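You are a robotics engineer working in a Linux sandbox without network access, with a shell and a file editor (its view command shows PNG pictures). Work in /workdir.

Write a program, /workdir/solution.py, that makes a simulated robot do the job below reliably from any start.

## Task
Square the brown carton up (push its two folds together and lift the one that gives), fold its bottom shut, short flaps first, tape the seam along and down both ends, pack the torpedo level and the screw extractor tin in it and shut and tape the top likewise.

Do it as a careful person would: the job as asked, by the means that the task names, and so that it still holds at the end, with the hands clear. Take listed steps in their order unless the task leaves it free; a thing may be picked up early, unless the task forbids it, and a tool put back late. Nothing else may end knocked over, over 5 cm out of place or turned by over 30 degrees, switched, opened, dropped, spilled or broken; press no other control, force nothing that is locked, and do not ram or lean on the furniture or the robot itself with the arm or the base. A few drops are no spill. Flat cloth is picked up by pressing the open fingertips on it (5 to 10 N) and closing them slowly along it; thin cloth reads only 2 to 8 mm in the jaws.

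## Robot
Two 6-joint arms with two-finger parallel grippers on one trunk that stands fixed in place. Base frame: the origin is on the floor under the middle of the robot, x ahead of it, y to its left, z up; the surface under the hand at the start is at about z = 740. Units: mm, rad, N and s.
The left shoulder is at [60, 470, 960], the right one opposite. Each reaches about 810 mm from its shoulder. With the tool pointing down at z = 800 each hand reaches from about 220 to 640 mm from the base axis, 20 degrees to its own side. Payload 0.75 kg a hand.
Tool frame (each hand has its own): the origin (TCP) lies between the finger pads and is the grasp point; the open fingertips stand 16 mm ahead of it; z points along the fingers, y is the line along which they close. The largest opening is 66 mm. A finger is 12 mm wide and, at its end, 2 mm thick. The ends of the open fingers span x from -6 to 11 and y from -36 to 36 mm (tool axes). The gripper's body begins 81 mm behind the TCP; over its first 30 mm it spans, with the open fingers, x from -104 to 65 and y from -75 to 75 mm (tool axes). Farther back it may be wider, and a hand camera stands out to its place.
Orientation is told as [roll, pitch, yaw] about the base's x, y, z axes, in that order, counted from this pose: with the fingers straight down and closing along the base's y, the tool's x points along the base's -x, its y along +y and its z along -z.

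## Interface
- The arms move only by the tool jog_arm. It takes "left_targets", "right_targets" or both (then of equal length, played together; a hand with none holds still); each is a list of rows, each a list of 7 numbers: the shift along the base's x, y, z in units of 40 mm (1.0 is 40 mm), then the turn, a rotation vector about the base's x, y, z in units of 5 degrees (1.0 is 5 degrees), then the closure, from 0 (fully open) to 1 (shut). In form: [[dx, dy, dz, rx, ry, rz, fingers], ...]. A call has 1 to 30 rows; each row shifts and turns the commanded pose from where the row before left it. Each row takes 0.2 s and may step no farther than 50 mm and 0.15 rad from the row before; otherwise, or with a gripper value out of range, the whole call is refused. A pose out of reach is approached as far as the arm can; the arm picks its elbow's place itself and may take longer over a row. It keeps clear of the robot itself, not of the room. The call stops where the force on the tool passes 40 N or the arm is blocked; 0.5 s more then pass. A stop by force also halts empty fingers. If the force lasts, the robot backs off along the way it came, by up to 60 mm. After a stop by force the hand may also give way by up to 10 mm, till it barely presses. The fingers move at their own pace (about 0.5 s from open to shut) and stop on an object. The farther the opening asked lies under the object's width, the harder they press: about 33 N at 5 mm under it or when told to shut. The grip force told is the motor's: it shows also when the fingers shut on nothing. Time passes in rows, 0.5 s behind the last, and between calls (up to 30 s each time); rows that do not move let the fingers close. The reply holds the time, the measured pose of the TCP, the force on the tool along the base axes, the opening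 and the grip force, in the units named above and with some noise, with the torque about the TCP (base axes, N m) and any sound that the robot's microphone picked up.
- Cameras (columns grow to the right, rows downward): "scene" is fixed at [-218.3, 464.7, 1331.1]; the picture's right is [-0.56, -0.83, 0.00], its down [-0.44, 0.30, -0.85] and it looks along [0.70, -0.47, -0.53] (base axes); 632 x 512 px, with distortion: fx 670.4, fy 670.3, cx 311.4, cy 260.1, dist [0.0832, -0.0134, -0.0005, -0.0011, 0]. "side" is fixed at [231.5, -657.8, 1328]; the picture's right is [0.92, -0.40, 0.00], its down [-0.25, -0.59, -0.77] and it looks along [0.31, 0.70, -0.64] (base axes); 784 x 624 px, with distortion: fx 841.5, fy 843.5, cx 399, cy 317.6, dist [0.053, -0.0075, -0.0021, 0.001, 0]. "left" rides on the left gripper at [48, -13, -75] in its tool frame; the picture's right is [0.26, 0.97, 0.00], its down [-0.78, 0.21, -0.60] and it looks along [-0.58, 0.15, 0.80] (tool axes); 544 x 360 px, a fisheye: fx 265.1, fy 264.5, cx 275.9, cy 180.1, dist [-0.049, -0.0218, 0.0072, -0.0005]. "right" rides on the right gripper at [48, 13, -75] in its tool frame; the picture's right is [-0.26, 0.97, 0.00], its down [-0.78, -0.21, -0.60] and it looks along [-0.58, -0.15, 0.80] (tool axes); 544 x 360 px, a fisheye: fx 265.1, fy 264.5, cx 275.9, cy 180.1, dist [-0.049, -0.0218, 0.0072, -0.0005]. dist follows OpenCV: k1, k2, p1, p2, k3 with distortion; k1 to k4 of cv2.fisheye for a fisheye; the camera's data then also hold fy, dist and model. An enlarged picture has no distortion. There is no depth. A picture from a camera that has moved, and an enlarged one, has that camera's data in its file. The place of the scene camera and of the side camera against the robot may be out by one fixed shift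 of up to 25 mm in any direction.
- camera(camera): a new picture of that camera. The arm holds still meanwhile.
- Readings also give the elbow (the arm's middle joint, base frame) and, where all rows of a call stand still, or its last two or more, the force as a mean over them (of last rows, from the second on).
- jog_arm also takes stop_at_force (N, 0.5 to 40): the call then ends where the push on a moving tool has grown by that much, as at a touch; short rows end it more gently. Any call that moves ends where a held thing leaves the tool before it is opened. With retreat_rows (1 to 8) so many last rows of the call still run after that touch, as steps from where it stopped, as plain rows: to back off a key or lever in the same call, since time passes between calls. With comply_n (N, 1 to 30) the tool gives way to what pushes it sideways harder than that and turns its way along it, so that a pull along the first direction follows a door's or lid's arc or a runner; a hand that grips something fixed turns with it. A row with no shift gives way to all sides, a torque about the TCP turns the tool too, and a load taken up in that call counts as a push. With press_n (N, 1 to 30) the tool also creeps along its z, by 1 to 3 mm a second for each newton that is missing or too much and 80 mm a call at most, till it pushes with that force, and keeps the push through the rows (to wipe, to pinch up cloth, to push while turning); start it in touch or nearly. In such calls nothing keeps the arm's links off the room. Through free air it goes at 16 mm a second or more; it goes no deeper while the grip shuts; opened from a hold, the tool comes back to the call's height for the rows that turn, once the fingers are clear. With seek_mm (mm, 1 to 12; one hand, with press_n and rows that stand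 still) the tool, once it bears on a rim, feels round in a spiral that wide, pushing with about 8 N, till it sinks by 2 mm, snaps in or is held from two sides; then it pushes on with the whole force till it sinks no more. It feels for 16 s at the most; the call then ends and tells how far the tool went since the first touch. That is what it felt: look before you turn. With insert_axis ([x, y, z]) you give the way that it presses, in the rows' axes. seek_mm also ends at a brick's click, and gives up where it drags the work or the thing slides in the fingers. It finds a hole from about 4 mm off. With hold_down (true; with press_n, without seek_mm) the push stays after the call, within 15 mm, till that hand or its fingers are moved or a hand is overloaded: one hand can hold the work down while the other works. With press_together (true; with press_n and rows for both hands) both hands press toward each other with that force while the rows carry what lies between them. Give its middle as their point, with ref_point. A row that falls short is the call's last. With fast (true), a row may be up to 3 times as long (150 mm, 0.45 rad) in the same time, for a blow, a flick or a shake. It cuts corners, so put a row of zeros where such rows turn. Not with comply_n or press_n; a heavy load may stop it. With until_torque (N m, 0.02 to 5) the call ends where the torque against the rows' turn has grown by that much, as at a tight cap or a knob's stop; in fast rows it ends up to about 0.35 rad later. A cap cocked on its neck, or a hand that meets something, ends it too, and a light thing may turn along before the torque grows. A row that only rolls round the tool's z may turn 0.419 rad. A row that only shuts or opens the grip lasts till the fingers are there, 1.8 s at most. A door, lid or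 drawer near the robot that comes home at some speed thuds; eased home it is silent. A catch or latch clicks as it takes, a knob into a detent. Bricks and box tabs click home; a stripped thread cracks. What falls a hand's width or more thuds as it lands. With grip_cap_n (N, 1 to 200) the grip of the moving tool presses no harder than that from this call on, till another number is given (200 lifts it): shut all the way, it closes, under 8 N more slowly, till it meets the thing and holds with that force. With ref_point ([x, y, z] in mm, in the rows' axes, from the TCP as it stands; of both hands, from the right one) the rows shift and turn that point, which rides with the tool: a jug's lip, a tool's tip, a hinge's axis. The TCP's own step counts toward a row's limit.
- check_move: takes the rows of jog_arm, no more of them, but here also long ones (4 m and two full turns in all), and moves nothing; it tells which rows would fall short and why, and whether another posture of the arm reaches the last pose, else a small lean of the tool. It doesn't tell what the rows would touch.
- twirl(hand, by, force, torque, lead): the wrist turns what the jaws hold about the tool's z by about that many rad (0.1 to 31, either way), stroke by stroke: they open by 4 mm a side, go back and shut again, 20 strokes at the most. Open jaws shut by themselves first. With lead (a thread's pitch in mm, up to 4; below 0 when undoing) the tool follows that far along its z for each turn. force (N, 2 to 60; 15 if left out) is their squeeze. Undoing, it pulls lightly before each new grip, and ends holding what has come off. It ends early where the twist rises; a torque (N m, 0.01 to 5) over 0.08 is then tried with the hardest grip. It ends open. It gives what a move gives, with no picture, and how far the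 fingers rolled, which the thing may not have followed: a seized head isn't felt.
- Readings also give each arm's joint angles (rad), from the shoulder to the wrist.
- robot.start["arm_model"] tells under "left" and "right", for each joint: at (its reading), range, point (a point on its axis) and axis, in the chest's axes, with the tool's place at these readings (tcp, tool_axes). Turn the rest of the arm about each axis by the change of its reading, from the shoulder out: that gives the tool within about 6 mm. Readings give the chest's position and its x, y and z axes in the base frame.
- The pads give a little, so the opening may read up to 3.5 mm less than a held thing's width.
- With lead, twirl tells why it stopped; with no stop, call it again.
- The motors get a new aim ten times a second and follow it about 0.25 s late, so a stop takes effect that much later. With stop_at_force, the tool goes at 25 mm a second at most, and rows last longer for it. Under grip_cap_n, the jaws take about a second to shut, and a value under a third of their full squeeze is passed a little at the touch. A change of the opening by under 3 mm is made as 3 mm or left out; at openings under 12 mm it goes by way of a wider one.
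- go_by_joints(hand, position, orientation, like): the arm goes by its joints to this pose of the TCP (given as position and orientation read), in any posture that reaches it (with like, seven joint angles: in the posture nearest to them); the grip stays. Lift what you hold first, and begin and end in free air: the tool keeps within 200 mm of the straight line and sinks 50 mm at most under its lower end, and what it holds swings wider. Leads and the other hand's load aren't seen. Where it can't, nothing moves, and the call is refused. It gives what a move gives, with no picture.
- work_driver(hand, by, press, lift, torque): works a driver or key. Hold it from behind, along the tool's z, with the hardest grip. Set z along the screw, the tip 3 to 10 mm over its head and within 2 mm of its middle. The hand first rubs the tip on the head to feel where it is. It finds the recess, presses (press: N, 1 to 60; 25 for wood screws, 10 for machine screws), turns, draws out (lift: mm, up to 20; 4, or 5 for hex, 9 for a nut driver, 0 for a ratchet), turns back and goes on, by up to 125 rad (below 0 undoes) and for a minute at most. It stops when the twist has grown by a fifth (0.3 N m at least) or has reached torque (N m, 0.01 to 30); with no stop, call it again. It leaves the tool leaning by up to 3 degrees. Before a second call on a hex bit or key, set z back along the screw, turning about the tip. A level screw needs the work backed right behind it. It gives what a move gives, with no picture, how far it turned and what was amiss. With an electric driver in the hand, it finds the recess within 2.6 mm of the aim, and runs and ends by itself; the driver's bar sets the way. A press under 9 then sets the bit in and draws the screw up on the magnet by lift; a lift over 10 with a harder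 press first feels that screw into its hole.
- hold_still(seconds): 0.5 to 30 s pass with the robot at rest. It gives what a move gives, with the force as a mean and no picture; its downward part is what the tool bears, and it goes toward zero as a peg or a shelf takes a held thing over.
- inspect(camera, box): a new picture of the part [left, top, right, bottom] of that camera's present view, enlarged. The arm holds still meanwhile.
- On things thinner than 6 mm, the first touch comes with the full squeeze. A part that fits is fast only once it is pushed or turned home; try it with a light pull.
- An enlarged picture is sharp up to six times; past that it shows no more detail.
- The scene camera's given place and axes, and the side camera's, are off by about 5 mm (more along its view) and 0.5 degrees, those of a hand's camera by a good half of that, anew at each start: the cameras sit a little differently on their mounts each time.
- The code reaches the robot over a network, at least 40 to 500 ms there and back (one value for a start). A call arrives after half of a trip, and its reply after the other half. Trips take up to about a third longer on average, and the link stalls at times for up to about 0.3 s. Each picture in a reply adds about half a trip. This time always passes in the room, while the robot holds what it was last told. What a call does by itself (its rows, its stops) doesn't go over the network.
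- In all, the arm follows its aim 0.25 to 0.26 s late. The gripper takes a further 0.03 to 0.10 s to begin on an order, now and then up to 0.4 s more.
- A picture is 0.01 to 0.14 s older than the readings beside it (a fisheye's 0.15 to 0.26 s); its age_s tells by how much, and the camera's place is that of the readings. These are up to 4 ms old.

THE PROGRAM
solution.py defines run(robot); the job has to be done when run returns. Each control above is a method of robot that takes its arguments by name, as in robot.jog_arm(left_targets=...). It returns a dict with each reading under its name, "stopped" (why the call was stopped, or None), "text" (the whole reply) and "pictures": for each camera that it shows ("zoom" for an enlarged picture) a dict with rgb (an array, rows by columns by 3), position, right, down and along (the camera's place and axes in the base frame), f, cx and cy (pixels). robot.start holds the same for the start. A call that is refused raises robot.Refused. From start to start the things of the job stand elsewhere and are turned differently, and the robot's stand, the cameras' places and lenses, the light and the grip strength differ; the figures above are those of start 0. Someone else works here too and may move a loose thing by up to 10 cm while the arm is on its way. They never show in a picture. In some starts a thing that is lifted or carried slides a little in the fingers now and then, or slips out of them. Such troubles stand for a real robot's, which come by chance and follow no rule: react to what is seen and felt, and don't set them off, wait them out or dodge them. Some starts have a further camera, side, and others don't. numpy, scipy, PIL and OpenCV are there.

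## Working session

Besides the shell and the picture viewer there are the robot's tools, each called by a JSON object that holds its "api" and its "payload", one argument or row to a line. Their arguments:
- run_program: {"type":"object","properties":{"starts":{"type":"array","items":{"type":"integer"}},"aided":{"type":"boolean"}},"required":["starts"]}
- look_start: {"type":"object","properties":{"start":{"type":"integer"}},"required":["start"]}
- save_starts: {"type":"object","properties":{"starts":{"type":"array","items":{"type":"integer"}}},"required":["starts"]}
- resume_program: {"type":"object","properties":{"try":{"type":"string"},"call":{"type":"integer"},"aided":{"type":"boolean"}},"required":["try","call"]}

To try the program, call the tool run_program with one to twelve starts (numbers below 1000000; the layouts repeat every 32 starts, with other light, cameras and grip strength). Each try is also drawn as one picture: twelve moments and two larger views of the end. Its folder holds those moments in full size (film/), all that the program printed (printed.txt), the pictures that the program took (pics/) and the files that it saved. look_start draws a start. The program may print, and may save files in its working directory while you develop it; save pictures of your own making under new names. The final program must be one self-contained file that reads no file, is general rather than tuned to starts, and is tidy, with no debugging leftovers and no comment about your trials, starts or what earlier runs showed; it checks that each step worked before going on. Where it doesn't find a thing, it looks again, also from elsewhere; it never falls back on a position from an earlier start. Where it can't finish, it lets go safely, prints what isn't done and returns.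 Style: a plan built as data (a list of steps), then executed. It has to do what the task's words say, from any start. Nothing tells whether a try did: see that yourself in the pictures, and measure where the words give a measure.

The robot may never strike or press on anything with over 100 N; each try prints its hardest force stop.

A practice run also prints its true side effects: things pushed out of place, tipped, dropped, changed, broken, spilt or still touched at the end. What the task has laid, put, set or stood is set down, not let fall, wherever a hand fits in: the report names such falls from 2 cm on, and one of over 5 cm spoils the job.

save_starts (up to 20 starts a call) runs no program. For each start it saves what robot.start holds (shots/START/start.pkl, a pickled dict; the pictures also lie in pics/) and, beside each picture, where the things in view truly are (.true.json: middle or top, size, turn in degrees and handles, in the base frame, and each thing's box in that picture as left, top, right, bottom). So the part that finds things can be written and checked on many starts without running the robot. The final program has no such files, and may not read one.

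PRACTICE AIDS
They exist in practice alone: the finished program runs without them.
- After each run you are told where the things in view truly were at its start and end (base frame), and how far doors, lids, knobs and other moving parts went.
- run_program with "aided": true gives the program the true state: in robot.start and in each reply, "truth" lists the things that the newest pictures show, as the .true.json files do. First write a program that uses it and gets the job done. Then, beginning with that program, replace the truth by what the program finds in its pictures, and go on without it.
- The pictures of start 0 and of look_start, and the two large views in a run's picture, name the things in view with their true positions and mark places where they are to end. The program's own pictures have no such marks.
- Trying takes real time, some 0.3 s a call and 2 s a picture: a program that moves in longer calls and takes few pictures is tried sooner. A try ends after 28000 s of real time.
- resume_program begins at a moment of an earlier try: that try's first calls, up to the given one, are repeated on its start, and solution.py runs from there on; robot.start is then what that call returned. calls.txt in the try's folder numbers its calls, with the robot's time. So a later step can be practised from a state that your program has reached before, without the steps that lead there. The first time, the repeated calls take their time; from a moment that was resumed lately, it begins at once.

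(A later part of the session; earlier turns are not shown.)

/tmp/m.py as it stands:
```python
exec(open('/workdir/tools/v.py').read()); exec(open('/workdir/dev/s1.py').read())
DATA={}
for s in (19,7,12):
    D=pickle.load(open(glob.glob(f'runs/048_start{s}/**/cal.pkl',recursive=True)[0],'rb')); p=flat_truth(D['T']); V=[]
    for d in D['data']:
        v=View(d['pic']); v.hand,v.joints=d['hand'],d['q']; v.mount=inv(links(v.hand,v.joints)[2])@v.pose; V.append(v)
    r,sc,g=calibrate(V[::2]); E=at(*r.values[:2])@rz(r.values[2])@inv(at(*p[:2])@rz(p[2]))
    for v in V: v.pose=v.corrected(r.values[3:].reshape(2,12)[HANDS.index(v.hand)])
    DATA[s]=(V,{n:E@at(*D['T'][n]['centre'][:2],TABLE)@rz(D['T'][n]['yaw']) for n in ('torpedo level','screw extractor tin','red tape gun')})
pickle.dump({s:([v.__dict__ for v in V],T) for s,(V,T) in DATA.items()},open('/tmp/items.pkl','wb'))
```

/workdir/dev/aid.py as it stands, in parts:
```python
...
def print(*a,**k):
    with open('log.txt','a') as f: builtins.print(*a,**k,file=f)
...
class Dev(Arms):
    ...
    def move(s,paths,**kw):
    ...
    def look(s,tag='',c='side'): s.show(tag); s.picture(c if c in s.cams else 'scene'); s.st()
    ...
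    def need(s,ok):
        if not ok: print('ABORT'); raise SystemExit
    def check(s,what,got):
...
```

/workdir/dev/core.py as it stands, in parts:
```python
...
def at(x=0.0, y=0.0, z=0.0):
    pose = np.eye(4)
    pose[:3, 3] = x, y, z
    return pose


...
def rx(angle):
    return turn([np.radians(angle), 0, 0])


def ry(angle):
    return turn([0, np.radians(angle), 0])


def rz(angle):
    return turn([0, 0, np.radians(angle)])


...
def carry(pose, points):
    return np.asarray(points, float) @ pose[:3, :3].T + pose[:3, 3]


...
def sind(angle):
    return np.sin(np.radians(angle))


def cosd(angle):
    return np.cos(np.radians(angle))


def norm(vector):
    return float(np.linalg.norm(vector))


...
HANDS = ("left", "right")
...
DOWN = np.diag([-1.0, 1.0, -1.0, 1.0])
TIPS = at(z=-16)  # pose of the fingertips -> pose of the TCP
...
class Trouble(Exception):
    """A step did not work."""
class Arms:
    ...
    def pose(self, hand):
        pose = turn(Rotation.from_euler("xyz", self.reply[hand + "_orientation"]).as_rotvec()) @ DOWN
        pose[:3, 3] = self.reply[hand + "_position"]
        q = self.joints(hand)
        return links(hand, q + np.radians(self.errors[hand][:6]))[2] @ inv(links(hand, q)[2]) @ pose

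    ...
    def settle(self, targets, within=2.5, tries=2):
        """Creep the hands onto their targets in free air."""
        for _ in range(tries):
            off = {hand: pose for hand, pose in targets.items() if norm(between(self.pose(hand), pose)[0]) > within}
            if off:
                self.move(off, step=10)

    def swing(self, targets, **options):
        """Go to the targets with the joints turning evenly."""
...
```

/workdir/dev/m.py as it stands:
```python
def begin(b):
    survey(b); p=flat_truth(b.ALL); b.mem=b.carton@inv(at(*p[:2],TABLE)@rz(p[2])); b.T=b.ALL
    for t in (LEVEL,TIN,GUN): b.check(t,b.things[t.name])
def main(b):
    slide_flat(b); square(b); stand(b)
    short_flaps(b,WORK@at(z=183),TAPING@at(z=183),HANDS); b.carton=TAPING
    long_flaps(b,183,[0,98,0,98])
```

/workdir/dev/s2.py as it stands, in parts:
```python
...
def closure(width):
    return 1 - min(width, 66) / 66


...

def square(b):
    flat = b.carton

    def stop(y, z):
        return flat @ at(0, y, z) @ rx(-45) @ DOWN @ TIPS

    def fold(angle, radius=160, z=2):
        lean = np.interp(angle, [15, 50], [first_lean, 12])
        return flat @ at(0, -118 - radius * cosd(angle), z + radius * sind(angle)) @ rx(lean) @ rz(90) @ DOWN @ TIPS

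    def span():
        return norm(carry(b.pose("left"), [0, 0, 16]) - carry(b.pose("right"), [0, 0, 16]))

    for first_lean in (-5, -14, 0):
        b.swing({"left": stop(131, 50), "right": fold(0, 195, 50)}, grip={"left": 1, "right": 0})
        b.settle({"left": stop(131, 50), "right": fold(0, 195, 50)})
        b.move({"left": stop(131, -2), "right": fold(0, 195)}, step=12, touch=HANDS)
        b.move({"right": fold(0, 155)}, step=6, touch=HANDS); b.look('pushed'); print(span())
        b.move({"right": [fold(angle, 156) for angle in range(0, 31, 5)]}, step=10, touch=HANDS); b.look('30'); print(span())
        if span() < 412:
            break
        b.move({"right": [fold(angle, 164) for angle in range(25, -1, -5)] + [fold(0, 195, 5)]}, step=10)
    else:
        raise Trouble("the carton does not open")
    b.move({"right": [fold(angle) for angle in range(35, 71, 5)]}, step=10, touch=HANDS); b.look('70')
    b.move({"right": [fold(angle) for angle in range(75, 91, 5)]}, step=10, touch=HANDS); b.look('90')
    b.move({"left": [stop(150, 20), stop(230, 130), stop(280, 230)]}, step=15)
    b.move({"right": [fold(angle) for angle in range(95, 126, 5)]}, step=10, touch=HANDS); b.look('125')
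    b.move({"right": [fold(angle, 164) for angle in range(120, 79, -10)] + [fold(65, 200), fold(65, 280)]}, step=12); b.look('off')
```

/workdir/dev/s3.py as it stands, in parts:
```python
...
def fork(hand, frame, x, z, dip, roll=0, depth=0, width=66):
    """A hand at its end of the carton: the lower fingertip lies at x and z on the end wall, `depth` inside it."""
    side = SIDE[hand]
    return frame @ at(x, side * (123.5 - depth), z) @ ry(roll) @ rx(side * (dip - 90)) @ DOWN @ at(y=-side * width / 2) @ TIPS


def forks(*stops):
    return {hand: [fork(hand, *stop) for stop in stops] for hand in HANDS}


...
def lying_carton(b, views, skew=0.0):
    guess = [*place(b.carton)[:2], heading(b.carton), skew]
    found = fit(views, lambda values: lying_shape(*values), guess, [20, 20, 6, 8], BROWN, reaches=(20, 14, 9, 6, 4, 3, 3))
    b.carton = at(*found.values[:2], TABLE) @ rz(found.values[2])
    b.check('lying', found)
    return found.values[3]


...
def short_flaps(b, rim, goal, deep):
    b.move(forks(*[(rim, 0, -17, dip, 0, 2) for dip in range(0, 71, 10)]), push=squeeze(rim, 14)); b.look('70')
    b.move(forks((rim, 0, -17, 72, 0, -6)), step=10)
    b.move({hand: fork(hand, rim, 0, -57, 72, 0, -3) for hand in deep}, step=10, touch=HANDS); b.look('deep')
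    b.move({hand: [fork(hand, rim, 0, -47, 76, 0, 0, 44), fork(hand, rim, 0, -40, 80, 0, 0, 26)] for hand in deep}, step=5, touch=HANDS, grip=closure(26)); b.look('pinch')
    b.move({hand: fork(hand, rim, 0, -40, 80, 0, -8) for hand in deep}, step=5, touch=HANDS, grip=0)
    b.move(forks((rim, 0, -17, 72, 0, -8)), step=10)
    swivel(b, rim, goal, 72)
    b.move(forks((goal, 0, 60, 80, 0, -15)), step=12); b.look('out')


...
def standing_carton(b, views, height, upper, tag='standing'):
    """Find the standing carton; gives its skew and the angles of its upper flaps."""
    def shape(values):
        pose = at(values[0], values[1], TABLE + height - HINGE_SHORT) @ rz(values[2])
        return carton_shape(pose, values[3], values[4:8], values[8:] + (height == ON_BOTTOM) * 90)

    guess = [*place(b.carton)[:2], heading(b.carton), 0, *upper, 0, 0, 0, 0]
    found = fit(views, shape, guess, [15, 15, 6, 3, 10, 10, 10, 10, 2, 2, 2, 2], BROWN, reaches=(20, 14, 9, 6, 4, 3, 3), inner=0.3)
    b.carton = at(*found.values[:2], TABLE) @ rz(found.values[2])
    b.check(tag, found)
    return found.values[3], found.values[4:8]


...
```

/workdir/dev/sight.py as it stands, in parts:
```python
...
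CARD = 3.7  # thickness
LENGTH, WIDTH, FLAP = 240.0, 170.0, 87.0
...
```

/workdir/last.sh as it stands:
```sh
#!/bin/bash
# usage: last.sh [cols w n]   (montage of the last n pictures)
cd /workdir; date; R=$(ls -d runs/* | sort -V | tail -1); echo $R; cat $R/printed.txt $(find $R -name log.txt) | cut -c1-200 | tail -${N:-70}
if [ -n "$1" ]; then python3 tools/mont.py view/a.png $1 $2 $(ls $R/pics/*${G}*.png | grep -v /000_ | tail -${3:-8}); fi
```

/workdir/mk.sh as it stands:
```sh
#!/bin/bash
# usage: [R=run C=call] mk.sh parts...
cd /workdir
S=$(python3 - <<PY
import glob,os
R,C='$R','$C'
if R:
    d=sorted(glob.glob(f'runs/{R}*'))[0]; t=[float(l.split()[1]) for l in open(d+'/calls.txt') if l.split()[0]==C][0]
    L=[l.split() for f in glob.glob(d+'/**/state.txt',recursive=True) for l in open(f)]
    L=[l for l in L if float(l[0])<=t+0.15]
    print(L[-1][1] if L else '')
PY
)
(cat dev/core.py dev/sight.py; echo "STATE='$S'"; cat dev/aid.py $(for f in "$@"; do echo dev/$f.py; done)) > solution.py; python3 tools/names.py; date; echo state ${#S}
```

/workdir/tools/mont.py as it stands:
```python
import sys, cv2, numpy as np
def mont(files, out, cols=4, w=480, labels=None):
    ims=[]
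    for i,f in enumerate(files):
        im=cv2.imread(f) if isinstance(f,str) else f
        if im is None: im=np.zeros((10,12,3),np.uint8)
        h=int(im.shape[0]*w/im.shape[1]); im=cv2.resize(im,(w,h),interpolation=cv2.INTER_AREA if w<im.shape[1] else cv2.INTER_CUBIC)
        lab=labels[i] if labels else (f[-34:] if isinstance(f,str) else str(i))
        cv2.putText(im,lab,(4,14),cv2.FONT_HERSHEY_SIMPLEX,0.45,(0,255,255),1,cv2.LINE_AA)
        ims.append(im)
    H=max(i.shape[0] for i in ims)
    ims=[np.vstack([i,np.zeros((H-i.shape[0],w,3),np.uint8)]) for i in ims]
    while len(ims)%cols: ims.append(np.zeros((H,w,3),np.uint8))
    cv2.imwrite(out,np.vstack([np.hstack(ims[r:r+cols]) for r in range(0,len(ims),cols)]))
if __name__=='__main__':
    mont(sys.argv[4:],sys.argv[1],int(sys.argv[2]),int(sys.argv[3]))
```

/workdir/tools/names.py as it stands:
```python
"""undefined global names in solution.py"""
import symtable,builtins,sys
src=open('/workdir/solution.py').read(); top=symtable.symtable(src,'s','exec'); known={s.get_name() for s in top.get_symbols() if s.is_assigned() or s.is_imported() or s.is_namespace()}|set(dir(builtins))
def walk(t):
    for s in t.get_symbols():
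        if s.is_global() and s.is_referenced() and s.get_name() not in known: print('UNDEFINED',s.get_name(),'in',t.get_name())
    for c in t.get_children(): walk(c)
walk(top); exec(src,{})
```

```bash
cd /workdir; python3 - <<'E'
p='/workdir/dev/s2.py'; s=open(p).read()
a=s.index("def square(b):")
s=s[:a]+'''def square(b):
    flat = b.carton

    def stop(y, z):
        return flat @ at(0, y, z) @ rx(-45) @ DOWN @ TIPS

    def fold(angle):
        return flat @ at(-22, -110 - WIDTH * cosd(angle) - CARD * sind(angle) ** 2, CARD + WIDTH * sind(angle))

    def behind(angle, press, tilt=25):
        """One finger stands behind the fold, the other hovers over the carton."""
        return (fold(angle) @ at(0, press * cosd(angle), -1 - 7 * min(1, angle / 30) - press * sind(angle) / 2)
                @ rx(lean * max(0, 1 - angle / 50)) @ ry(-tilt) @ rz(-45) @ DOWN @ at(-9.7, 33) @ TIPS)

    def on_top(angle):
        return fold(angle) @ at(46, 47, CARD) @ ry(3) @ rz(-45) @ DOWN @ at(-9.7, -33) @ TIPS

    def span():
        return norm(carry(b.pose("left"), [0, 0, 16]) - carry(b.pose("right"), [9.7, -33, 16]))

    down = {"right": [0, 0, -13]}
    for lean in (-3, -12, 5):
        b.swing({"left": stop(131, 50), "right": at(z=50) @ behind(0, -30)}, grip={"left": 1, "right": 0})
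        b.settle({"left": stop(131, 50), "right": at(z=50) @ behind(0, -30)})
        b.move({"left": stop(131, -2), "right": behind(0, -30)}, step=12, touch=HANDS)
        b.move({"right": behind(0, 16)}, step=6, touch=HANDS); b.look('pushed'); print(span())
        b.move({"right": [behind(angle, 15) for angle in range(0, 31, 5)]}, step=10, touch=HANDS); b.look('30'); print(span())
        if span() < 408:
            break
        b.move({"right": [behind(angle, 8) for angle in range(25, -1, -5)] + [behind(0, -30)]}, step=10)
    else:
        raise Trouble("the carton does not open")
    b.move({"right": [behind(angle, 12) for angle in range(35, 71, 5)]}, step=10, touch=HANDS); b.look('70')
    b.move({"right": [behind(angle, 12) for angle in range(75, 96, 5)]}, step=10, touch=HANDS); b.look('95')
    b.move({"right": behind(96, 0, 13)}, step=6, push=down); b.look('landed')
    b.move({"right": on_top(98)}, step=6, push=down); b.look('on top')
    b.move({"left": [stop(150, 20), stop(230, 130), stop(280, 230)]}, step=15)
    b.move({"right": [on_top(angle) for angle in range(100, 121, 5)]}, step=10, push=down); b.look('120')
    b.move({"right": [on_top(angle) for angle in range(125, 141, 5)]}, step=10, push=down); b.look('140')
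    b.move({"right": [on_top(angle) for angle in range(135, 89, -5)] + [at(z=40) @ on_top(90)]}, step=12); b.look('off')
'''
open(p,'w').write(s)
p='/workdir/dev/s3.py'; s=open(p).read()
s=s.replace("    b.check('lying', found)\n","    b.check('lying', found); b.need(found.share > 0.5)\n").replace("    b.check(tag, found)\n","    b.check(tag, found); b.need(found.share > 0.4)\n")
open(p,'w').write(s)
E
sed -i 's/    slide_flat(b); square(b); stand(b)/    square(b); stand(b)/' dev/m.py; grep camera runs/055_start19/calls.txt | tail -22 | head -4;
```

```text
62 115.5 s camera
64 119.6 s camera
66 122.2 s camera
69 130.6 s camera
```

```bash
cd /workdir; sed -n '46,60p' runs/055_start19/calls.txt | tr '\n' ';'; R=055 C=54 ./mk.sh s1 s2 s3 m
```

```text
46 90.2 s jog_arm;47 91.3 s jog_arm;48 91.4 s camera;49 94.2 s jog_arm;50 95.9 s jog_arm;51 98.2 s jog_arm;52 99.5 s jog_arm;53 101.4 s jog_arm;54 101.5 s camera;55 106.2 s jog_arm;56 107.2 s jog_arm;57 108.0 s jog_arm;58 109.7 s jog_arm;59 111.8 s jog_arm;60 111.9 s camera;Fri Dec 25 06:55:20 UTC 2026
state 2684
```

{"api": "resume_program", "payload": {
  "try": "055_start19",
  "call": 54,
  "aided": true
}}

```text
start 19: the program ran to its end; ended at 136 s after 19 calls; force stops 1, the hardest at 40 N; side effects: pa carton back is still touched; picture: runs/056_start19/film.png
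truly, at the start (base frame, mm): brown carton middle [356.0, -142.0, 742.0], turned -91.0 degrees; torpedo level middle [343.0, 150.0, 759.0], turned -143.0 degrees; brown carton inside top [311.0, -141.0, 828.0], turned -91.0 degrees; screw extractor tin middle [520.0, 143.0, 755.0], turned -100.0 degrees; brown carton left wall middle [357.0, -106.0, 749.0], turned to 2.0 degrees (shut 90.0, open 0.0); brown carton left bottom flap middle [267.0, -105.0, 749.0], turned to 0.0 degrees (shut 90.0, open 0.0); brown carton front bottom flap middle [262.0, -140.0, 742.0], turned to 0.0 degrees (shut 90.0, open 0.0); brown carton left top flap middle [447.0, -108.0, 749.0], turned to 0.0 degrees (shut 90.0, open 0.0); brown carton front top flap middle [450.0, -143.0, 742.0], turned to 0.0 degrees (shut 90.0, open 0.0); brown carton back wall middle [353.0, -311.0, 752.0], turned to 178.0 degrees (shut 90.0, open 0.0); brown carton back bottom flap middle [259.0, -310.0, 752.0], turned to 0.0 degrees (shut 90.0, open 0.0); brown carton back top flap middle [447.0, -313.0, 752.0], turned to 0.0 degrees (shut 90.0, open 0.0); brown carton right wall middle [352.0, -347.0, 745.0], turned to 2.0 degrees (shut 90.0, open 0.0); brown carton right bottom flap middle [263.0, -345.0, 745.0], turned to -0.0 degrees (shut 90.0, open 0.0); brown carton right top flap middle [442.0, -348.0, 745.0], turned to -0.0 degrees (shut 90.0, open 0.0)
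truly, at the end (base frame, mm): brown carton middle [414.0, -70.0, 742.0], turned -95.0 degrees; torpedo level middle [338.0, 239.0, 759.0], turned 178.0 degrees; brown carton inside top [370.0, -66.0, 829.0], turned -95.0 degrees; screw extractor tin middle [532.0, 236.0, 755.0], turned -180.0 degrees; brown carton right wall middle [409.0, -131.0, 805.0], turned to 135.0 degrees (shut 90.0, open 0.0); brown carton back wall middle [424.0, 50.0, 865.0], turned to 45.0 degrees (shut 90.0, open 0.0); brown carton right top flap middle [499.0, -138.0, 805.0], turned to -0.0 degrees (shut 90.0, open 0.0); brown carton back top flap middle [517.0, 43.0, 865.0], turned to 0.0 degrees (shut 90.0, open 0.0); brown carton right bottom flap middle [319.0, -124.0, 805.0], turned to -0.0 degrees (shut 90.0, open 0.0); brown carton back bottom flap middle [330.0, 58.0, 865.0], turned to 0.0 degrees (shut 90.0, open 0.0); brown carton front top flap middle [508.0, -77.0, 743.0], turned to 1.2 degrees (shut 90.0, open 0.0); brown carton front bottom flap middle [320.0, -62.0, 742.0], turned to 0.1 degrees (shut 90.0, open 0.0); brown carton left wall middle [429.0, 111.0, 802.0], turned to 135.0 degrees (shut 90.0, open 0.0); brown carton left top flap middle [518.0, 104.0, 802.0], turned to 0.0 degrees (shut 90.0, open 0.0); brown carton left bottom flap middle [339.0, 118.0, 802.0], turned to 0.0 degrees (shut 90.0, open 0.0); leaflet middle [717.0, -166.0, 873.0], turned -95.0 degrees
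truly, parts that move: brown carton left wall turns from 90 (shut) to 0 (open) degrees: 2 at the start, 2 to 135 on the way, 135 at the end; brown carton left bottom flap turns from 90 (shut) to 0 (open) degrees: 0 at the start, 0 to 0 on the way, 0 at the end; brown carton front bottom flap turns from 90 (shut) to 0 (open) degrees: 0 at the start, 0 to 0.1 on the way, 0.1 at the end; brown carton left top flap turns from 90 (shut) to 0 (open) degrees: 0 at the start, 0 to 0 on the way, 0 at the end; brown carton front top flap turns from 90 (shut) to 0 (open) degrees: 0 at the start, 0 to 2 on the way, 1.2 at the end; brown carton back wall turns from 90 (shut) to 0 (open) degrees: 178 at the start, 45 to 178 on the way, 45 at the end; brown carton back bottom flap turns from 90 (shut) to 0 (open) degrees: 0 at the start, 0 to 0 on the way, 0 at the end; brown carton back top flap turns from 90 (shut) to 0 (open) degrees: 0 at the start, 0 to 0 on the way, 0 at the end
```

```bash
cd /workdir; ./last.sh 4 400 12
```

```text
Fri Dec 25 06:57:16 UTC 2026
runs/056_start19
pushed t=110/9 | l (412 59 754) e (5 2 5) (0 0 0) F (-8 13 12) w 0.0 | r (402 -346 768) e (0 -14 -1) (-2 0 0) F (-10 -22 11) w 66.1 
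   carton (407 -75 742) yaw -92.0 tilt 0 wall 2.0 bottom LRFB 0 0 0 0 top LRFB 0 0 0 0
413.2462681392214
30 t=114/16 | l (414 61 754) e (8 4 4) (0 0 1) F (-7 13 12) w 0.0 | r (404 -326 842) e (2 -12 -2) (-2 1 0) F (-4 -15 -5) w 66.1 
   carton (408 -74 742) yaw -93.0 tilt 0 wall 28.4 bottom LRFB 0 0 0 0 top LRFB 0 0 0 0
400.998334405823
70 t=118/23 | l (414 61 754) e (8 4 4) (0 0 1) F (-6 11 12) w 0.0 | r (409 -241 922) e (7 -4 5) (-1 -1 1) F (-6 -14 7) w 66.1 
   carton (409 -74 743) yaw -92.0 tilt 0 wall 69.2 bottom LRFB 0 0 0 0 top LRFB 0 0 0 0
95 t=121/28 | l (414 61 754) e (8 4 5) (0 0 1) F (-4 12 12) w 0.0 | r (408 -169 928) e (5 -1 1) (0 -1 1) F (-6 -11 1) w 66.1 
   carton (408 -75 743) yaw -93.0 tilt 1 wall 94.9 bottom LRFB 0 0 0 0 top LRFB 0 0 0 0
landed t=123/33 | l (415 61 754) e (8 4 4) (0 0 1) F (-4 11 10) w 0.0 | r (413 -166 931) e (5 -1 4) (0 -1 0) F (-12 -15 20) w 66.1 
   carton (407 -76 743) yaw -93.0 tilt 2 wall 95.4 bottom LRFB 0 0 0 0 top LRFB 0 0 2 0
on top t=125/38 | l (415 61 754) e (9 4 4) (0 0 1) F (-4 13 10) w 0.0 | r (419 -164 937) e (6 -5 4) (0 -1 0) F (-17 -19 21) w 64.4 
   carton (407 -77 743) yaw -92.0 tilt 2 wall 96.2 bottom LRFB 0 0 0 0 top LRFB 0 0 2 0
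120 t=133/50 | l (411 203 982) e (3 -3 1) (0 0 0) F (1 -1 -7) w 0.0 | r (413 -102 889) e (0 -6 -22) (-2 1 0) F (-13 -17 6) w 65.5 
   carton (402 -116 742) yaw -94.0 tilt 0 wall 135.0 bottom LRFB 0 0 0 0 top LRFB 0 0 1 0
   TEXT ['stopped in row 8 (right hand): the force on the tool passed its limit at 40 N (the readings are from after the stop); the commanded pose is now the measured one']
```

```bash
cd /workdir; python3 - <<'E'
p='/workdir/dev/s2.py'; s=open(p).read()
a=s.index("    b.move({\"right\": [on_top(angle) for angle in range(100, 121, 5)]}")
s=s[:a]+'''    b.move({"right": [on_top(angle) for angle in range(100, 136, 5)]}, step=10, push={"right": [0, 0, -6]}); b.look('135')
    b.move({"right": [on_top(angle) for angle in range(130, 89, -5)] + [at(z=40) @ on_top(90)]}, step=12); b.look('off')
'''
s=s.replace('down = {"right": [0, 0, -13]}','down = {"right": [0, 0, -11]}')
open(p,'w').write(s)
E
R=055 C=54 ./mk.sh s1 s2 s3 m
```

```text
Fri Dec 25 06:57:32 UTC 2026
state 2684
```

{"api": "resume_program", "payload": {
  "try": "055_start19",
  "call": 54,
  "aided": true
}}

```text
start 19: the program ran to its end; ended at 207 s after 63 calls; force stops 1, the hardest at 40 N; side effects: pa carton back is still touched; pa carton left bottom is still touched; pa carton front bottom is still touched; pa carton back bottom is still touched; picture: runs/057_start19/film.png
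truly, at the start (base frame, mm): brown carton middle [356.0, -142.0, 742.0], turned -91.0 degrees; torpedo level middle [343.0, 150.0, 759.0], turned -143.0 degrees; brown carton inside top [311.0, -141.0, 828.0], turned -91.0 degrees; screw extractor tin middle [520.0, 143.0, 755.0], turned -100.0 degrees; brown carton left wall middle [357.0, -106.0, 749.0], turned to 2.0 degrees (shut 90.0, open 0.0); brown carton left bottom flap middle [267.0, -105.0, 749.0], turned to 0.0 degrees (shut 90.0, open 0.0); brown carton front bottom flap middle [262.0, -140.0, 742.0], turned to 0.0 degrees (shut 90.0, open 0.0); brown carton left top flap middle [447.0, -108.0, 749.0], turned to 0.0 degrees (shut 90.0, open 0.0); brown carton front top flap middle [450.0, -143.0, 742.0], turned to 0.0 degrees (shut 90.0, open 0.0); brown carton back wall middle [353.0, -311.0, 752.0], turned to 178.0 degrees (shut 90.0, open 0.0); brown carton back bottom flap middle [259.0, -310.0, 752.0], turned to 0.0 degrees (shut 90.0, open 0.0); brown carton back top flap middle [447.0, -313.0, 752.0], turned to 0.0 degrees (shut 90.0, open 0.0); brown carton right wall middle [352.0, -347.0, 745.0], turned to 2.0 degrees (shut 90.0, open 0.0); brown carton right bottom flap middle [263.0, -345.0, 745.0], turned to -0.0 degrees (shut 90.0, open 0.0); brown carton right top flap middle [442.0, -348.0, 745.0], turned to -0.0 degrees (shut 90.0, open 0.0)
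truly, at the end (base frame, mm): brown carton middle [354.0, -176.0, 876.0], turned -29.0 degrees; torpedo level middle [338.0, 239.0, 759.0], turned 178.0 degrees; brown carton inside top [396.0, -100.0, 920.0], turned -29.0 degrees; screw extractor tin middle [532.0, 236.0, 755.0], turned -180.0 degrees; brown carton front bottom flap middle [362.0, -160.0, 966.0], turned to 24.0 degrees (shut 90.0, open 0.0); brown carton left bottom flap middle [328.0, -64.0, 912.0], turned to 104.3 degrees (shut 90.0, open 0.0); brown carton left wall middle [292.0, -43.0, 876.0], turned to 87.7 degrees (shut 90.0, open 0.0); brown carton back bottom flap middle [444.0, -27.0, 969.0], turned to -0.3 degrees (shut 90.0, open 0.0); brown carton back wall middle [444.0, -28.0, 875.0], turned to 92.3 degrees (shut 90.0, open 0.0); brown carton right bottom flap middle [469.0, -139.0, 931.0], turned to 79.0 degrees (shut 90.0, open 0.0); brown carton left top flap middle [292.0, -43.0, 786.0], turned to 0.0 degrees (shut 90.0, open 0.0); brown carton back top flap middle [440.0, -34.0, 782.0], turned to 9.5 degrees (shut 90.0, open 0.0); brown carton right wall middle [505.0, -161.0, 876.0], turned to 87.6 degrees (shut 90.0, open 0.0); brown carton front top flap middle [352.0, -180.0, 783.0], turned to -5.4 degrees (shut 90.0, open 0.0); brown carton right top flap middle [505.0, -162.0, 786.0], turned to -0.0 degrees (shut 90.0, open 0.0); leaflet middle [717.0, -166.0, 873.0], turned -95.0 degrees
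truly, parts that move: brown carton left wall turns from 90 (shut) to 0 (open) degrees: 2 at the start, 2 to 135 on the way, 87.7 at the end; brown carton left bottom flap turns from 90 (shut) to 0 (open) degrees: 0 at the start, 0 to 147 on the way, 104.3 at the end; brown carton front bottom flap turns from 90 (shut) to 0 (open) degrees: 0 at the start, 0 to 24.1 on the way, 24 at the end; brown carton left top flap turns from 90 (shut) to 0 (open) degrees: 0 at the start, 0 to 0 on the way, 0 at the end; brown carton front top flap turns from 90 (shut) to 0 (open) degrees: 0 at the start, -5.5 to 4.5 on the way, -5.4 at the end; brown carton back wall turns from 90 (shut) to 0 (open) degrees: 178 at the start, 45 to 178 on the way, 92.3 at the end; brown carton back bottom flap turns from 90 (shut) to 0 (open) degrees: 0 at the start, -0.3 to 6.2 on the way, -0.3 at the end; brown carton back top flap turns from 90 (shut) to 0 (open) degrees: 0 at the start, -0.9 to 9.6 on the way, 9.5 at the end
```

```bash
cd /workdir; N=42 ./last.sh 4 400 12
```

```text
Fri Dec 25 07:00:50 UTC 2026
runs/057_start19
413.4292068793106
30 t=115/15 | l (412 62 754) e (6 5 5) (-1 0 0) F (-6 14 11) w 0.0 | r (404 -326 840) e (2 -13 -4) (-2 0 0) F (-2 -16 -5) w 66.1 
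   carton (408 -73 742) yaw -91.0 tilt 0 wall 27.3 bottom LRFB 0 0 0 0 top LRFB 0 0 0 0
402.41183557324354
70 t=119/22 | l (413 62 754) e (6 5 4) (-1 0 0) F (-6 12 10) w 0.0 | r (408 -240 922) e (6 -4 5) (0 -1 1) F (-8 -14 8) w 66.1 
   carton (409 -73 742) yaw -91.0 tilt 0 wall 69.0 bottom LRFB 0 0 0 0 top LRFB 0 0 0 0
95 t=122/27 | l (413 62 754) e (6 5 4) (-1 0 0) F (-5 13 12) w 0.0 | r (407 -169 928) e (4 0 1) (0 -1 1) F (-7 -13 2) w 66.1 
   carton (409 -74 743) yaw -91.0 tilt 1 wall 94.7 bottom LRFB 0 0 0 0 top LRFB 0 0 0 0
landed t=124/31 | l (413 62 754) e (7 5 4) (-1 1 1) F (-9 12 10) w 0.0 | r (413 -166 931) e (5 -1 4) (0 -1 0) F (-12 -13 19) w 66.1 
   carton (409 -74 744) yaw -91.0 tilt 1 wall 95.5 bottom LRFB 0 0 0 0 top LRFB 0 0 1 0
on top t=126/36 | l (413 62 754) e (7 5 4) (-1 1 2) F (-9 15 10) w 0.0 | r (420 -164 937) e (7 -5 5) (0 -1 -1) F (-15 -16 20) w 64.7 
   carton (408 -76 744) yaw -90.0 tilt 2 wall 96.0 bottom LRFB 0 0 0 0 top LRFB 0 0 2 0
135 t=135/50 | l (410 203 983) e (3 -3 2) (0 0 0) F (2 -2 -6) w 0.0 | r (421 -63 888) e (7 -3 3) (0 -1 -1) F (-14 -20 14) w 65.0 
   carton (415 -78 742) yaw -91.0 tilt 0 wall 135.0 bottom LRFB 0 0 0 0 top LRFB 0 0 1 0
off t=140/56 | l (410 203 985) e (3 -3 3) (0 0 0) F (3 -2 -4) w 0.0 | r (416 -181 967) e (3 1 -7) (0 0 0) F (-2 0 -8) w 66.1 
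   carton (409 -92 742) yaw -92.0 tilt 0 wall 80.7 bottom LRFB 0 0 0 0 top LRFB 0 0 1 0
  check lying (415 -89 -2 10) share 0.89 n 226 true (414 -90) -2
   carton (409 -92 742) yaw -92.0 tilt 0 wall 79.9 bottom LRFB 0 0 0 0 top LRFB 0 0 1 0
squeeze t=151/70 | l (392 38 861) e (4 3 0) (-1 0 0) F (-8 29 7) w 65.0 | r (382 -244 861) e (2 -3 0) (0 0 0) F (-4 -22 -5) w 65.8 
   carton (411 -107 742) yaw -92.0 tilt 0 wall 90.4 bottom LRFB 0 0 0 0 top LRFB 0 0 1 0
turned t=157/79 | l (436 120 953) e (3 2 -2) (1 0 2) F (2 18 3) w 65.8 | r (437 -164 951) e (4 -7 -4) (0 0 -1) F (-11 -27 3) w 66.1 
   carton (316 -23 919) yaw -90.0 tilt 90 wall 89.2 bottom LRFB 0 0 0 0 top LRFB 0 0 1 0
down t=159/84 | l (438 121 909) e (5 3 3) (1 0 2) F (-11 26 7) w 65.8 | r (438 -163 910) e (5 -5 4) (0 0 -1) F (-10 -26 12) w 66.1 
   carton (316 -24 877) yaw -90.0 tilt 90 wall 91.2 bottom LRFB 0 0 0 0 top LRFB 0 0 1 1
rolled t=164/90 | l (409 127 941) e (9 4 6) (-1 1 2) F (-8 24 10) w 64.1 | r (408 -168 943) e (8 -5 7) (1 1 -1) F (-7 -21 15) w 63.6 
   carton (315 -24 876) yaw -90.0 tilt 90 wall 91.2 bottom LRFB 0 0 0 0 top LRFB 0 0 2 0
70 t=168/97 | l (408 78 936) e (8 3 4) (-1 -1 -1) F (-9 26 0) w 66.1 | r (406 -120 934) e (6 -4 2) (0 0 0) F (-11 -27 1) w 66.1 
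   carton (315 -24 876) yaw -90.0 tilt 90 wall 90.4 bottom LRFB 84 88 0 0 top LRFB 0 0 2 0
deep t=171/102 | l (408 83 909) e (8 3 17) (-1 -2 0) F (8 -2 21) w 66.1 | r (409 -121 911) e (9 -1 19) (1 -2 0) F (5 0 25) w 66.1 
   carton (316 -23 876) yaw -90.0 tilt 90 wall 90.3 bottom LRFB 111 110 0 3 top LRFB 0 0 1 4
pinch t=173/107 | l (406 97 907) e (6 3 6) (-1 -1 2) F (-8 12 4) w 24.1 | r (407 -136 908) e (7 -3 7) (1 -1 -2) F (-8 -12 8) w 24.1 
   carton (315 -21 876) yaw -90.0 tilt 90 wall 89.5 bottom LRFB 147 146 0 5 top LRFB 0 0 1 3
yawed t=185/124 | l (302 -70 933) e (-1 -2 1) (1 -1 0) F (-4 -11 11) w 66.1 | r (470 -166 932) e (3 -4 1) (0 2 0) F (8 -8 3) w 66.1 
   carton (335 -197 877) yaw -30.0 tilt 90 wall 90.3 bottom LRFB 90 90 0 1 top LRFB 0 0 2 0
   WARN {'left beyond': 12}
out t=189/132 | l (287 -55 1009) e (-3 6 5) (-1 0 0) F (-5 11 -8) w 66.1 | r (482 -169 996) e (3 0 -8) (0 1 0) F (-3 -3 -8) w 66.1 
   carton (333 -192 876) yaw -30.0 tilt 90 wall 89.2 bottom LRFB 79 79 0 1 top LRFB 0 0 0 1
  check standing (383 -114 60 -1 0 103 0 79 0 -1 0 0) share 0.83 n 203 true (383 -115) 60
   carton (333 -192 876) yaw -30.0 tilt 90 wall 89.2 bottom LRFB 79 79 0 1 top LRFB 0 0 0 1
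backstop t=202/149 | l (346 -25 934) e (-1 1 2) (-1 0 0) F (-5 12 2) w 66.1 | r (309 -210 1064) e (-2 0 0) (0 0 0) F (1 -1 4) w 0.0 
   carton (334 -196 876) yaw -29.0 tilt 90 wall 87.8 bottom LRFB 105 79 0 1 top LRFB 0 0 0 0
   TEXT ['stopped in row 21 (right hand): the force on the tool passed its limit at 40 N (the readings are from after the stop); the commanded pose is now the measured one']
```

```bash
cd /workdir; for r in 024 025 026 027 028 029 030 031 032 033 034 035 036 037 038 039 040 041 042 043; do d=runs/${r}_start19; echo "== $r $(grep -ho 'bottom LRFB [-0-9?]* [-0-9?]*' $d/printed.txt $d/log.txt 2>/dev/null | cut -d' ' -f3,4 | tr ' \n' '/ ' | cut -c1-170)"; done; grep -l pinch runs/0[2-4]*/solution.py | tr '\n' ' '
```

```text
== 024 
== 025 0/0 0/0 0/0 0/0 0/0 0/0 
== 026 0/0 3/4 2/1 2/1 2/1 1/1 1/1 
== 027 3/4 1/1 1/1 2/3 2/3 2/3 2/3 2/2 2/1 
== 028 0/0 -1/-1 -2/-2 4/4 
== 029 0/0 1/1 3/2 6/6 6/6 6/6 5/4 
== 030 
== 031 
== 032 
== 033 80/63 80/63 98/96 96/95 98/95 
== 034 98/96 97/95 110/82 115/81 97/77 93/89 
== 035 98/96 98/94 96/85 96/85 98/79 98/79 98/78 88/79 88/79 88/78 88/78 88/78 
== 036 0/0 0/0 0/0 0/0 0/0 3/4 
== 037 
== 038 
== 039 -2/0 -2/0 -2/7 -1/2 25/1 24/1 24/1 24/2 24/5 13/1 9/1 12/1 
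== 040 0/0 0/0 0/0 0/0 0/0 39/37 79/79 
== 041 79/79 
== 042 85/81 126/126 
== 043 124/122 94/95 94/94 95/94 96/91 92/92 99/100 101/102 
runs/023_start19/solution.py runs/024_start19/solution.py runs/024_start51/solution.py runs/040_start19/solution.py runs/041_start19/solution.py runs/042_start19/solution.py runs/043_start19/solution.py runs/044_start19/solution.py runs/045_start19/solution.py runs/046_start19/solution.py runs/047_start19/solution.py 
```

```bash
cd /workdir; d=runs/043_start19; sed -n '/^def run/,$p' $d/solution.py | tail -30 | cut -c1-220; cat $d/printed.txt $d/log.txt 2>/dev/null| cut -c1-200 | head -20; d=runs/042_start19;  sed -n '/^def run/,$p' $d/solution.py | tail -12 | cut -c1-220;  cat $d/printed.txt $d/log.txt 2>/dev/null| cut -c1-200 | head; grep -n -A6 "^def fork\|^def forks" runs/043_start19/solution.py | cut -c1-200
```

```text
    both(b,[(H,x,z,d,0,2) for d in (0,10,20,30)],push=P); b.look('30')
    both(b,[(H,x,z,d,0,2) for d in (40,50,60,70)],push=P); b.look('70')
    both(b,[(H,x,z,72,0,-2),(H,x,z-40,72,0,-2)],step=10,touch=HANDS); b.look('deep')
    both(b,[(H,x,z-30,76,0,0,44),(H,x,z-22,80,0,0,22)],step=5,touch=HANDS,grip=1-22/66); b.look('pinch')
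    both(b,[(H,x,z-22,80,0,-10,66)],step=5,touch=HANDS,grip=0)
    both(b,[(H,x,z+80,75,0,-15,66)],step=12); b.look('out')
LEVEL=rx(-90)@rz(-90)@DOWN
def reach_in(h,U,x,y,z,dip=50,slew=0,roll=0):
    "middle of the fingertips at x,y,z; the tool points in from this hand's end, fingers close across the seam"
    s=SIDE[h]
    return U@at(x,y,z)@rz(slew)@rx(s*dip)@ry(roll)@rz(0 if s>0 else 180)@LEVEL@TIPS
def longflaps(b,H):
    L=lambda x,y,z,**k: reach_in('left',H,x,y,z,**k)
    def R(a,r=62,y=25,down=0): return reach_in('right',H,-85+r*sind(a)-5*cosd(a),y,4+r*cosd(a)+4*sind(a)-down,dip=50,slew=-15)
    b.swing({'left':L(72,150,110),'right':at(z=70)@R(-25)},grip={'left':0,'right':1})
    b.settle({'left':L(72,150,110),'right':at(z=70)@R(-25)})
    b.move({'left':[L(72,85,50),L(72,65,10),L(58,65,-4)]},step=10,touch=['left']); b.look('backstop')
    b.move({'right':[R(-25),R(0),R(15),R(30),R(45)]},step=10,touch=['right']); b.look('45')
    b.move({'right':[R(60,60,20),R(75,55,12),R(90,45,5)]},step=10,touch=['right'])
    b.move({'right':[R(90,45,5)]*3},push={'right':[0,0,-18]}); b.look('near flat')
    def F(a,r=58): return L(85-r*sind(a)+3*cosd(a)-33,62,4+r*cosd(a)+4*sind(a))
    b.move({'left':[L(66,65,10),F(-12),F(0),F(15),F(30),F(45)]},step=10,touch=['left']); b.look('45')
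    b.move({'left':[F(60),F(75,55),F(90,52)]},step=10,touch=['left'])
    b.move({'left':[F(90,52)]*3},push={'left':[0,0,-18]}); b.look('far flat')
    b.move({'right':[at(z=40)@R(90,45,5),at(0,-150,120)@R(90,45,5)]},step=15); b.look('off')
def main(b):
    b.picture('side'); H=b.upright()@at(z=183); x,z=-20,-17
    both(b,[(H,x,z-30,80,0,-10,66)],step=5,touch=HANDS,grip=0); b.look('open')
    both(b,[(H,x,z+80,75,0,-15,66),(H,x,z+130,70,0,-60,66)],step=12); b.look('out')
    longflaps(b,b.upright()@at(z=183))
open t=122/4 | l (362 39 898) e (2 0 0) (0 0 0) F (-8 13 -1) w 65.5 | r (391 -167 897) e (2 -1 0) (0 0 0) F (-10 -9 0) w 65.5 
   carton (310 -72 876) yaw -81.0 tilt 90 wall 87.8 bottom LRFB 124 122 -2 -3 top LRFB 0 0 1 1
out t=127/10 | l (357 90 1059) e (4 -3 -3) (0 0 0) F (11 -14 5) w 65.5 | r (401 -218 1060) e (4 1 -3) (0 0 0) F (-1 1 -8) w 65.5 
   carton (309 -69 876) yaw -82.0 tilt 90 wall 87.7 bottom LRFB 94 95 -2 -1 top LRFB 0 0 1 1
backstop t=136/22 | l (439 27 942) e (-2 3 11) (0 -1 0) F (8 -5 5) w 65.5 | r (273 -63 1063) e (-2 -1 -1) (0 1 1) F (7 8 1) w 0.0 
   carton (308 -70 876) yaw -82.0 tilt 90 wall 87.7 bottom LRFB 94 94 -2 1 top LRFB 0 0 1 0
45 t=141/30 | l (444 30 942) e (3 7 10) (0 -1 1) F (8 -3 3) w 66.1 | r (338 -49 992) e (-8 3 6) (1 0 1) F (-14 -9 4) w 0.0 
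   carton (314 -68 876) yaw -81.0 tilt 90 wall 87.7 bottom LRFB 95 94 34 2 top LRFB 0 0 0 2
near flat t=144/38 | l (438 26 941) e (-3 2 10) (0 -1 0) F (5 -5 2) w 65.5 | r (348 -73 942) e (-5 -3 -1) (1 0 0) F (5 7 21) w 0.0 
   carton (308 -84 876) yaw -80.0 tilt 90 wall 90.0 bottom LRFB 96 91 90 1 top LRFB 0 0 4 0
45 t=148/45 | l (409 23 988) e (11 9 5) (0 -2 1) F (21 -11 3) w 66.1 | r (345 -72 942) e (-9 -2 -1) (1 1 0) F (1 2 22) w 0.0 
   carton (305 -84 876) yaw -78.0 tilt 90 wall 90.0 bottom LRFB 92 92 90 23 top LRFB 0 0 7 -2
far flat t=152/52 | l (384 16 947) e (0 4 3) (-1 0 1) F (5 -5 29) w 65.0 | r (344 -72 942) e (-10 -2 -2) (1 1 0) F (0 4 20) w 0.0 
   carton (304 -84 876) yaw -78.0 tilt 90 wall 90.1 bottom LRFB 99 100 91 89 top LRFB 0 0 7 -2
off t=156/59 | l (382 15 946) e (-2 3 3) (-1 0 2) F (5 -3 32) w 65.0 | r (354 -220 1065) e (0 0 1) (1 0 0) F (5 3 -3) w 0.0 
   carton (302 -85 876) yaw -78.0 tilt 90 wall 90.1 bottom LRFB 101 102 91 90 top LRFB 0 0 9 -3
    both(b,[(H,x,z+80,75,0,-15,66)],step=12); b.look('out')
def main(b):
    b.picture('side'); U=at(400,-60,TABLE); H=U@at(z=183); x,z=-20,-17
    for h in HANDS: b.aim[h]=fork(h,H,x,z,70,0,2)
    b.push=squeeze(U,14)
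    both(b,[(H,x,z,70,0,-10)]*4,step=8); b.look('loose')
    H=b.upright()@at(z=183)
    both(b,[(H,x,z,70,0,-10)],step=8)
    both(b,[(H,x,z-40,72,0,-8)],step=10,touch=HANDS); b.look('deep')
    both(b,[(H,x,z-35,76,0,-6,44),(H,x,z-30,80,0,-4,22)],step=5,touch=HANDS,grip=1-22/66); b.look('pinch')
    both(b,[(H,x,z-30,80,0,-10,66)],step=5,touch=HANDS,grip=0); b.look('open')
    both(b,[(H,x,z+80,75,0,-15,66)],step=12); b.look('out')
loose t=115/4 | l (384 43 934) e (4 -5 2) (-1 0 -1) F (10 -11 4) w 66.1 | r (380 -162 933) e (0 6 0) (1 0 1) F (6 8 6) w 66.1 
   carton (312 -64 876) yaw -84.0 tilt 90 wall 87.6 bottom LRFB 85 81 -3 -2 top LRFB 0 0 4 -1
deep t=118/9 | l (364 44 890) e (-4 0 -1) (0 0 0) F (2 0 7) w 66.1 | r (391 -168 891) e (1 -3 0) (0 1 0) F (3 2 8) w 66.1 
   carton (310 -65 876) yaw -82.0 tilt 90 wall 87.6 bottom LRFB 126 126 -2 -1 top LRFB 0 0 3 -1
   TEXT ['stopped in row 6 (right hand): the held thing left the tool; the commanded pose is now the measured one']
318:def fork(h,U,x,z,dip,roll=0,d=0,w=66):
319-    "lower fingertip on the end wall (d inside it)"
320-    s=SIDE[h]
321-    return U@at(x,s*(123.5-d),z)@ry(roll)@rx(-s*(90-dip))@DOWN@at(y=-s*w/2)@TIPS
322-def squeeze(U,f): return {h:-SIDE[h]*f*U[:3,1] for h in HANDS}
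323-def both(b,L,**kw): return b.move({h:[fork(h,*l) for l in L] for h in HANDS},**kw)
324-def stand(b,C,U):
```

```bash
cd /workdir; python3 - <<'E'
p='/workdir/dev/s3.py'; s=open(p).read()
a=s.index("    b.move(forks((rim, 0, -17, 72, 0, -6)), step=10)"); e=s.index("    b.move(forks((rim, 0, -17, 72, 0, -8)), step=10)")
s=s[:a]+'''    b.move(forks(*[(rim, 0, -17, 72, 0, -10)] * 3), step=8); b.look('loose')
    b.move({hand: fork(hand, rim, 0, -57, 74, 0, -9) for hand in deep}, step=10, touch=HANDS); b.look('deep')
    b.move({hand: [fork(hand, rim, 0, -54, 77, 0, -6, 44), fork(hand, rim, 0, -50, 80, 0, -4, 22)] for hand in deep}, step=5, touch=HANDS, grip=closure(22), rest=2); b.look('pinch')
    b.move({hand: fork(hand, rim, 0, -50, 80, 0, -10) for hand in deep}, step=5, touch=HANDS, grip=0)
'''+s[e:]
open(p,'w').write(s)
E
cat runs/057_start19/calls.txt | sed -n '70,100p' | tr '\n' ';'
```

```text
70 126.6 s camera;71 131.3 s jog_arm;72 135.1 s jog_arm;73 135.2 s camera;74 140.4 s jog_arm;75 140.6 s camera;76 144.4 s jog_arm;77 144.6 s camera;78 144.9 s camera;79 147.3 s jog_arm;80 148.1 s jog_arm;81 149.6 s jog_arm;82 150.8 s jog_arm;83 151.0 s camera;84 153.3 s jog_arm;85 157.1 s jog_arm;86 157.3 s camera;87 159.0 s jog_arm;88 159.2 s camera;89 164.0 s jog_arm;90 164.2 s camera;91 168.3 s jog_arm;92 168.4 s camera;93 169.5 s jog_arm;94 171.2 s jog_arm;95 171.3 s camera;96 173.3 s jog_arm;97 173.5 s camera;98 174.8 s jog_arm;99 176.1 s jog_arm;100 177.4 s jog_arm;
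```

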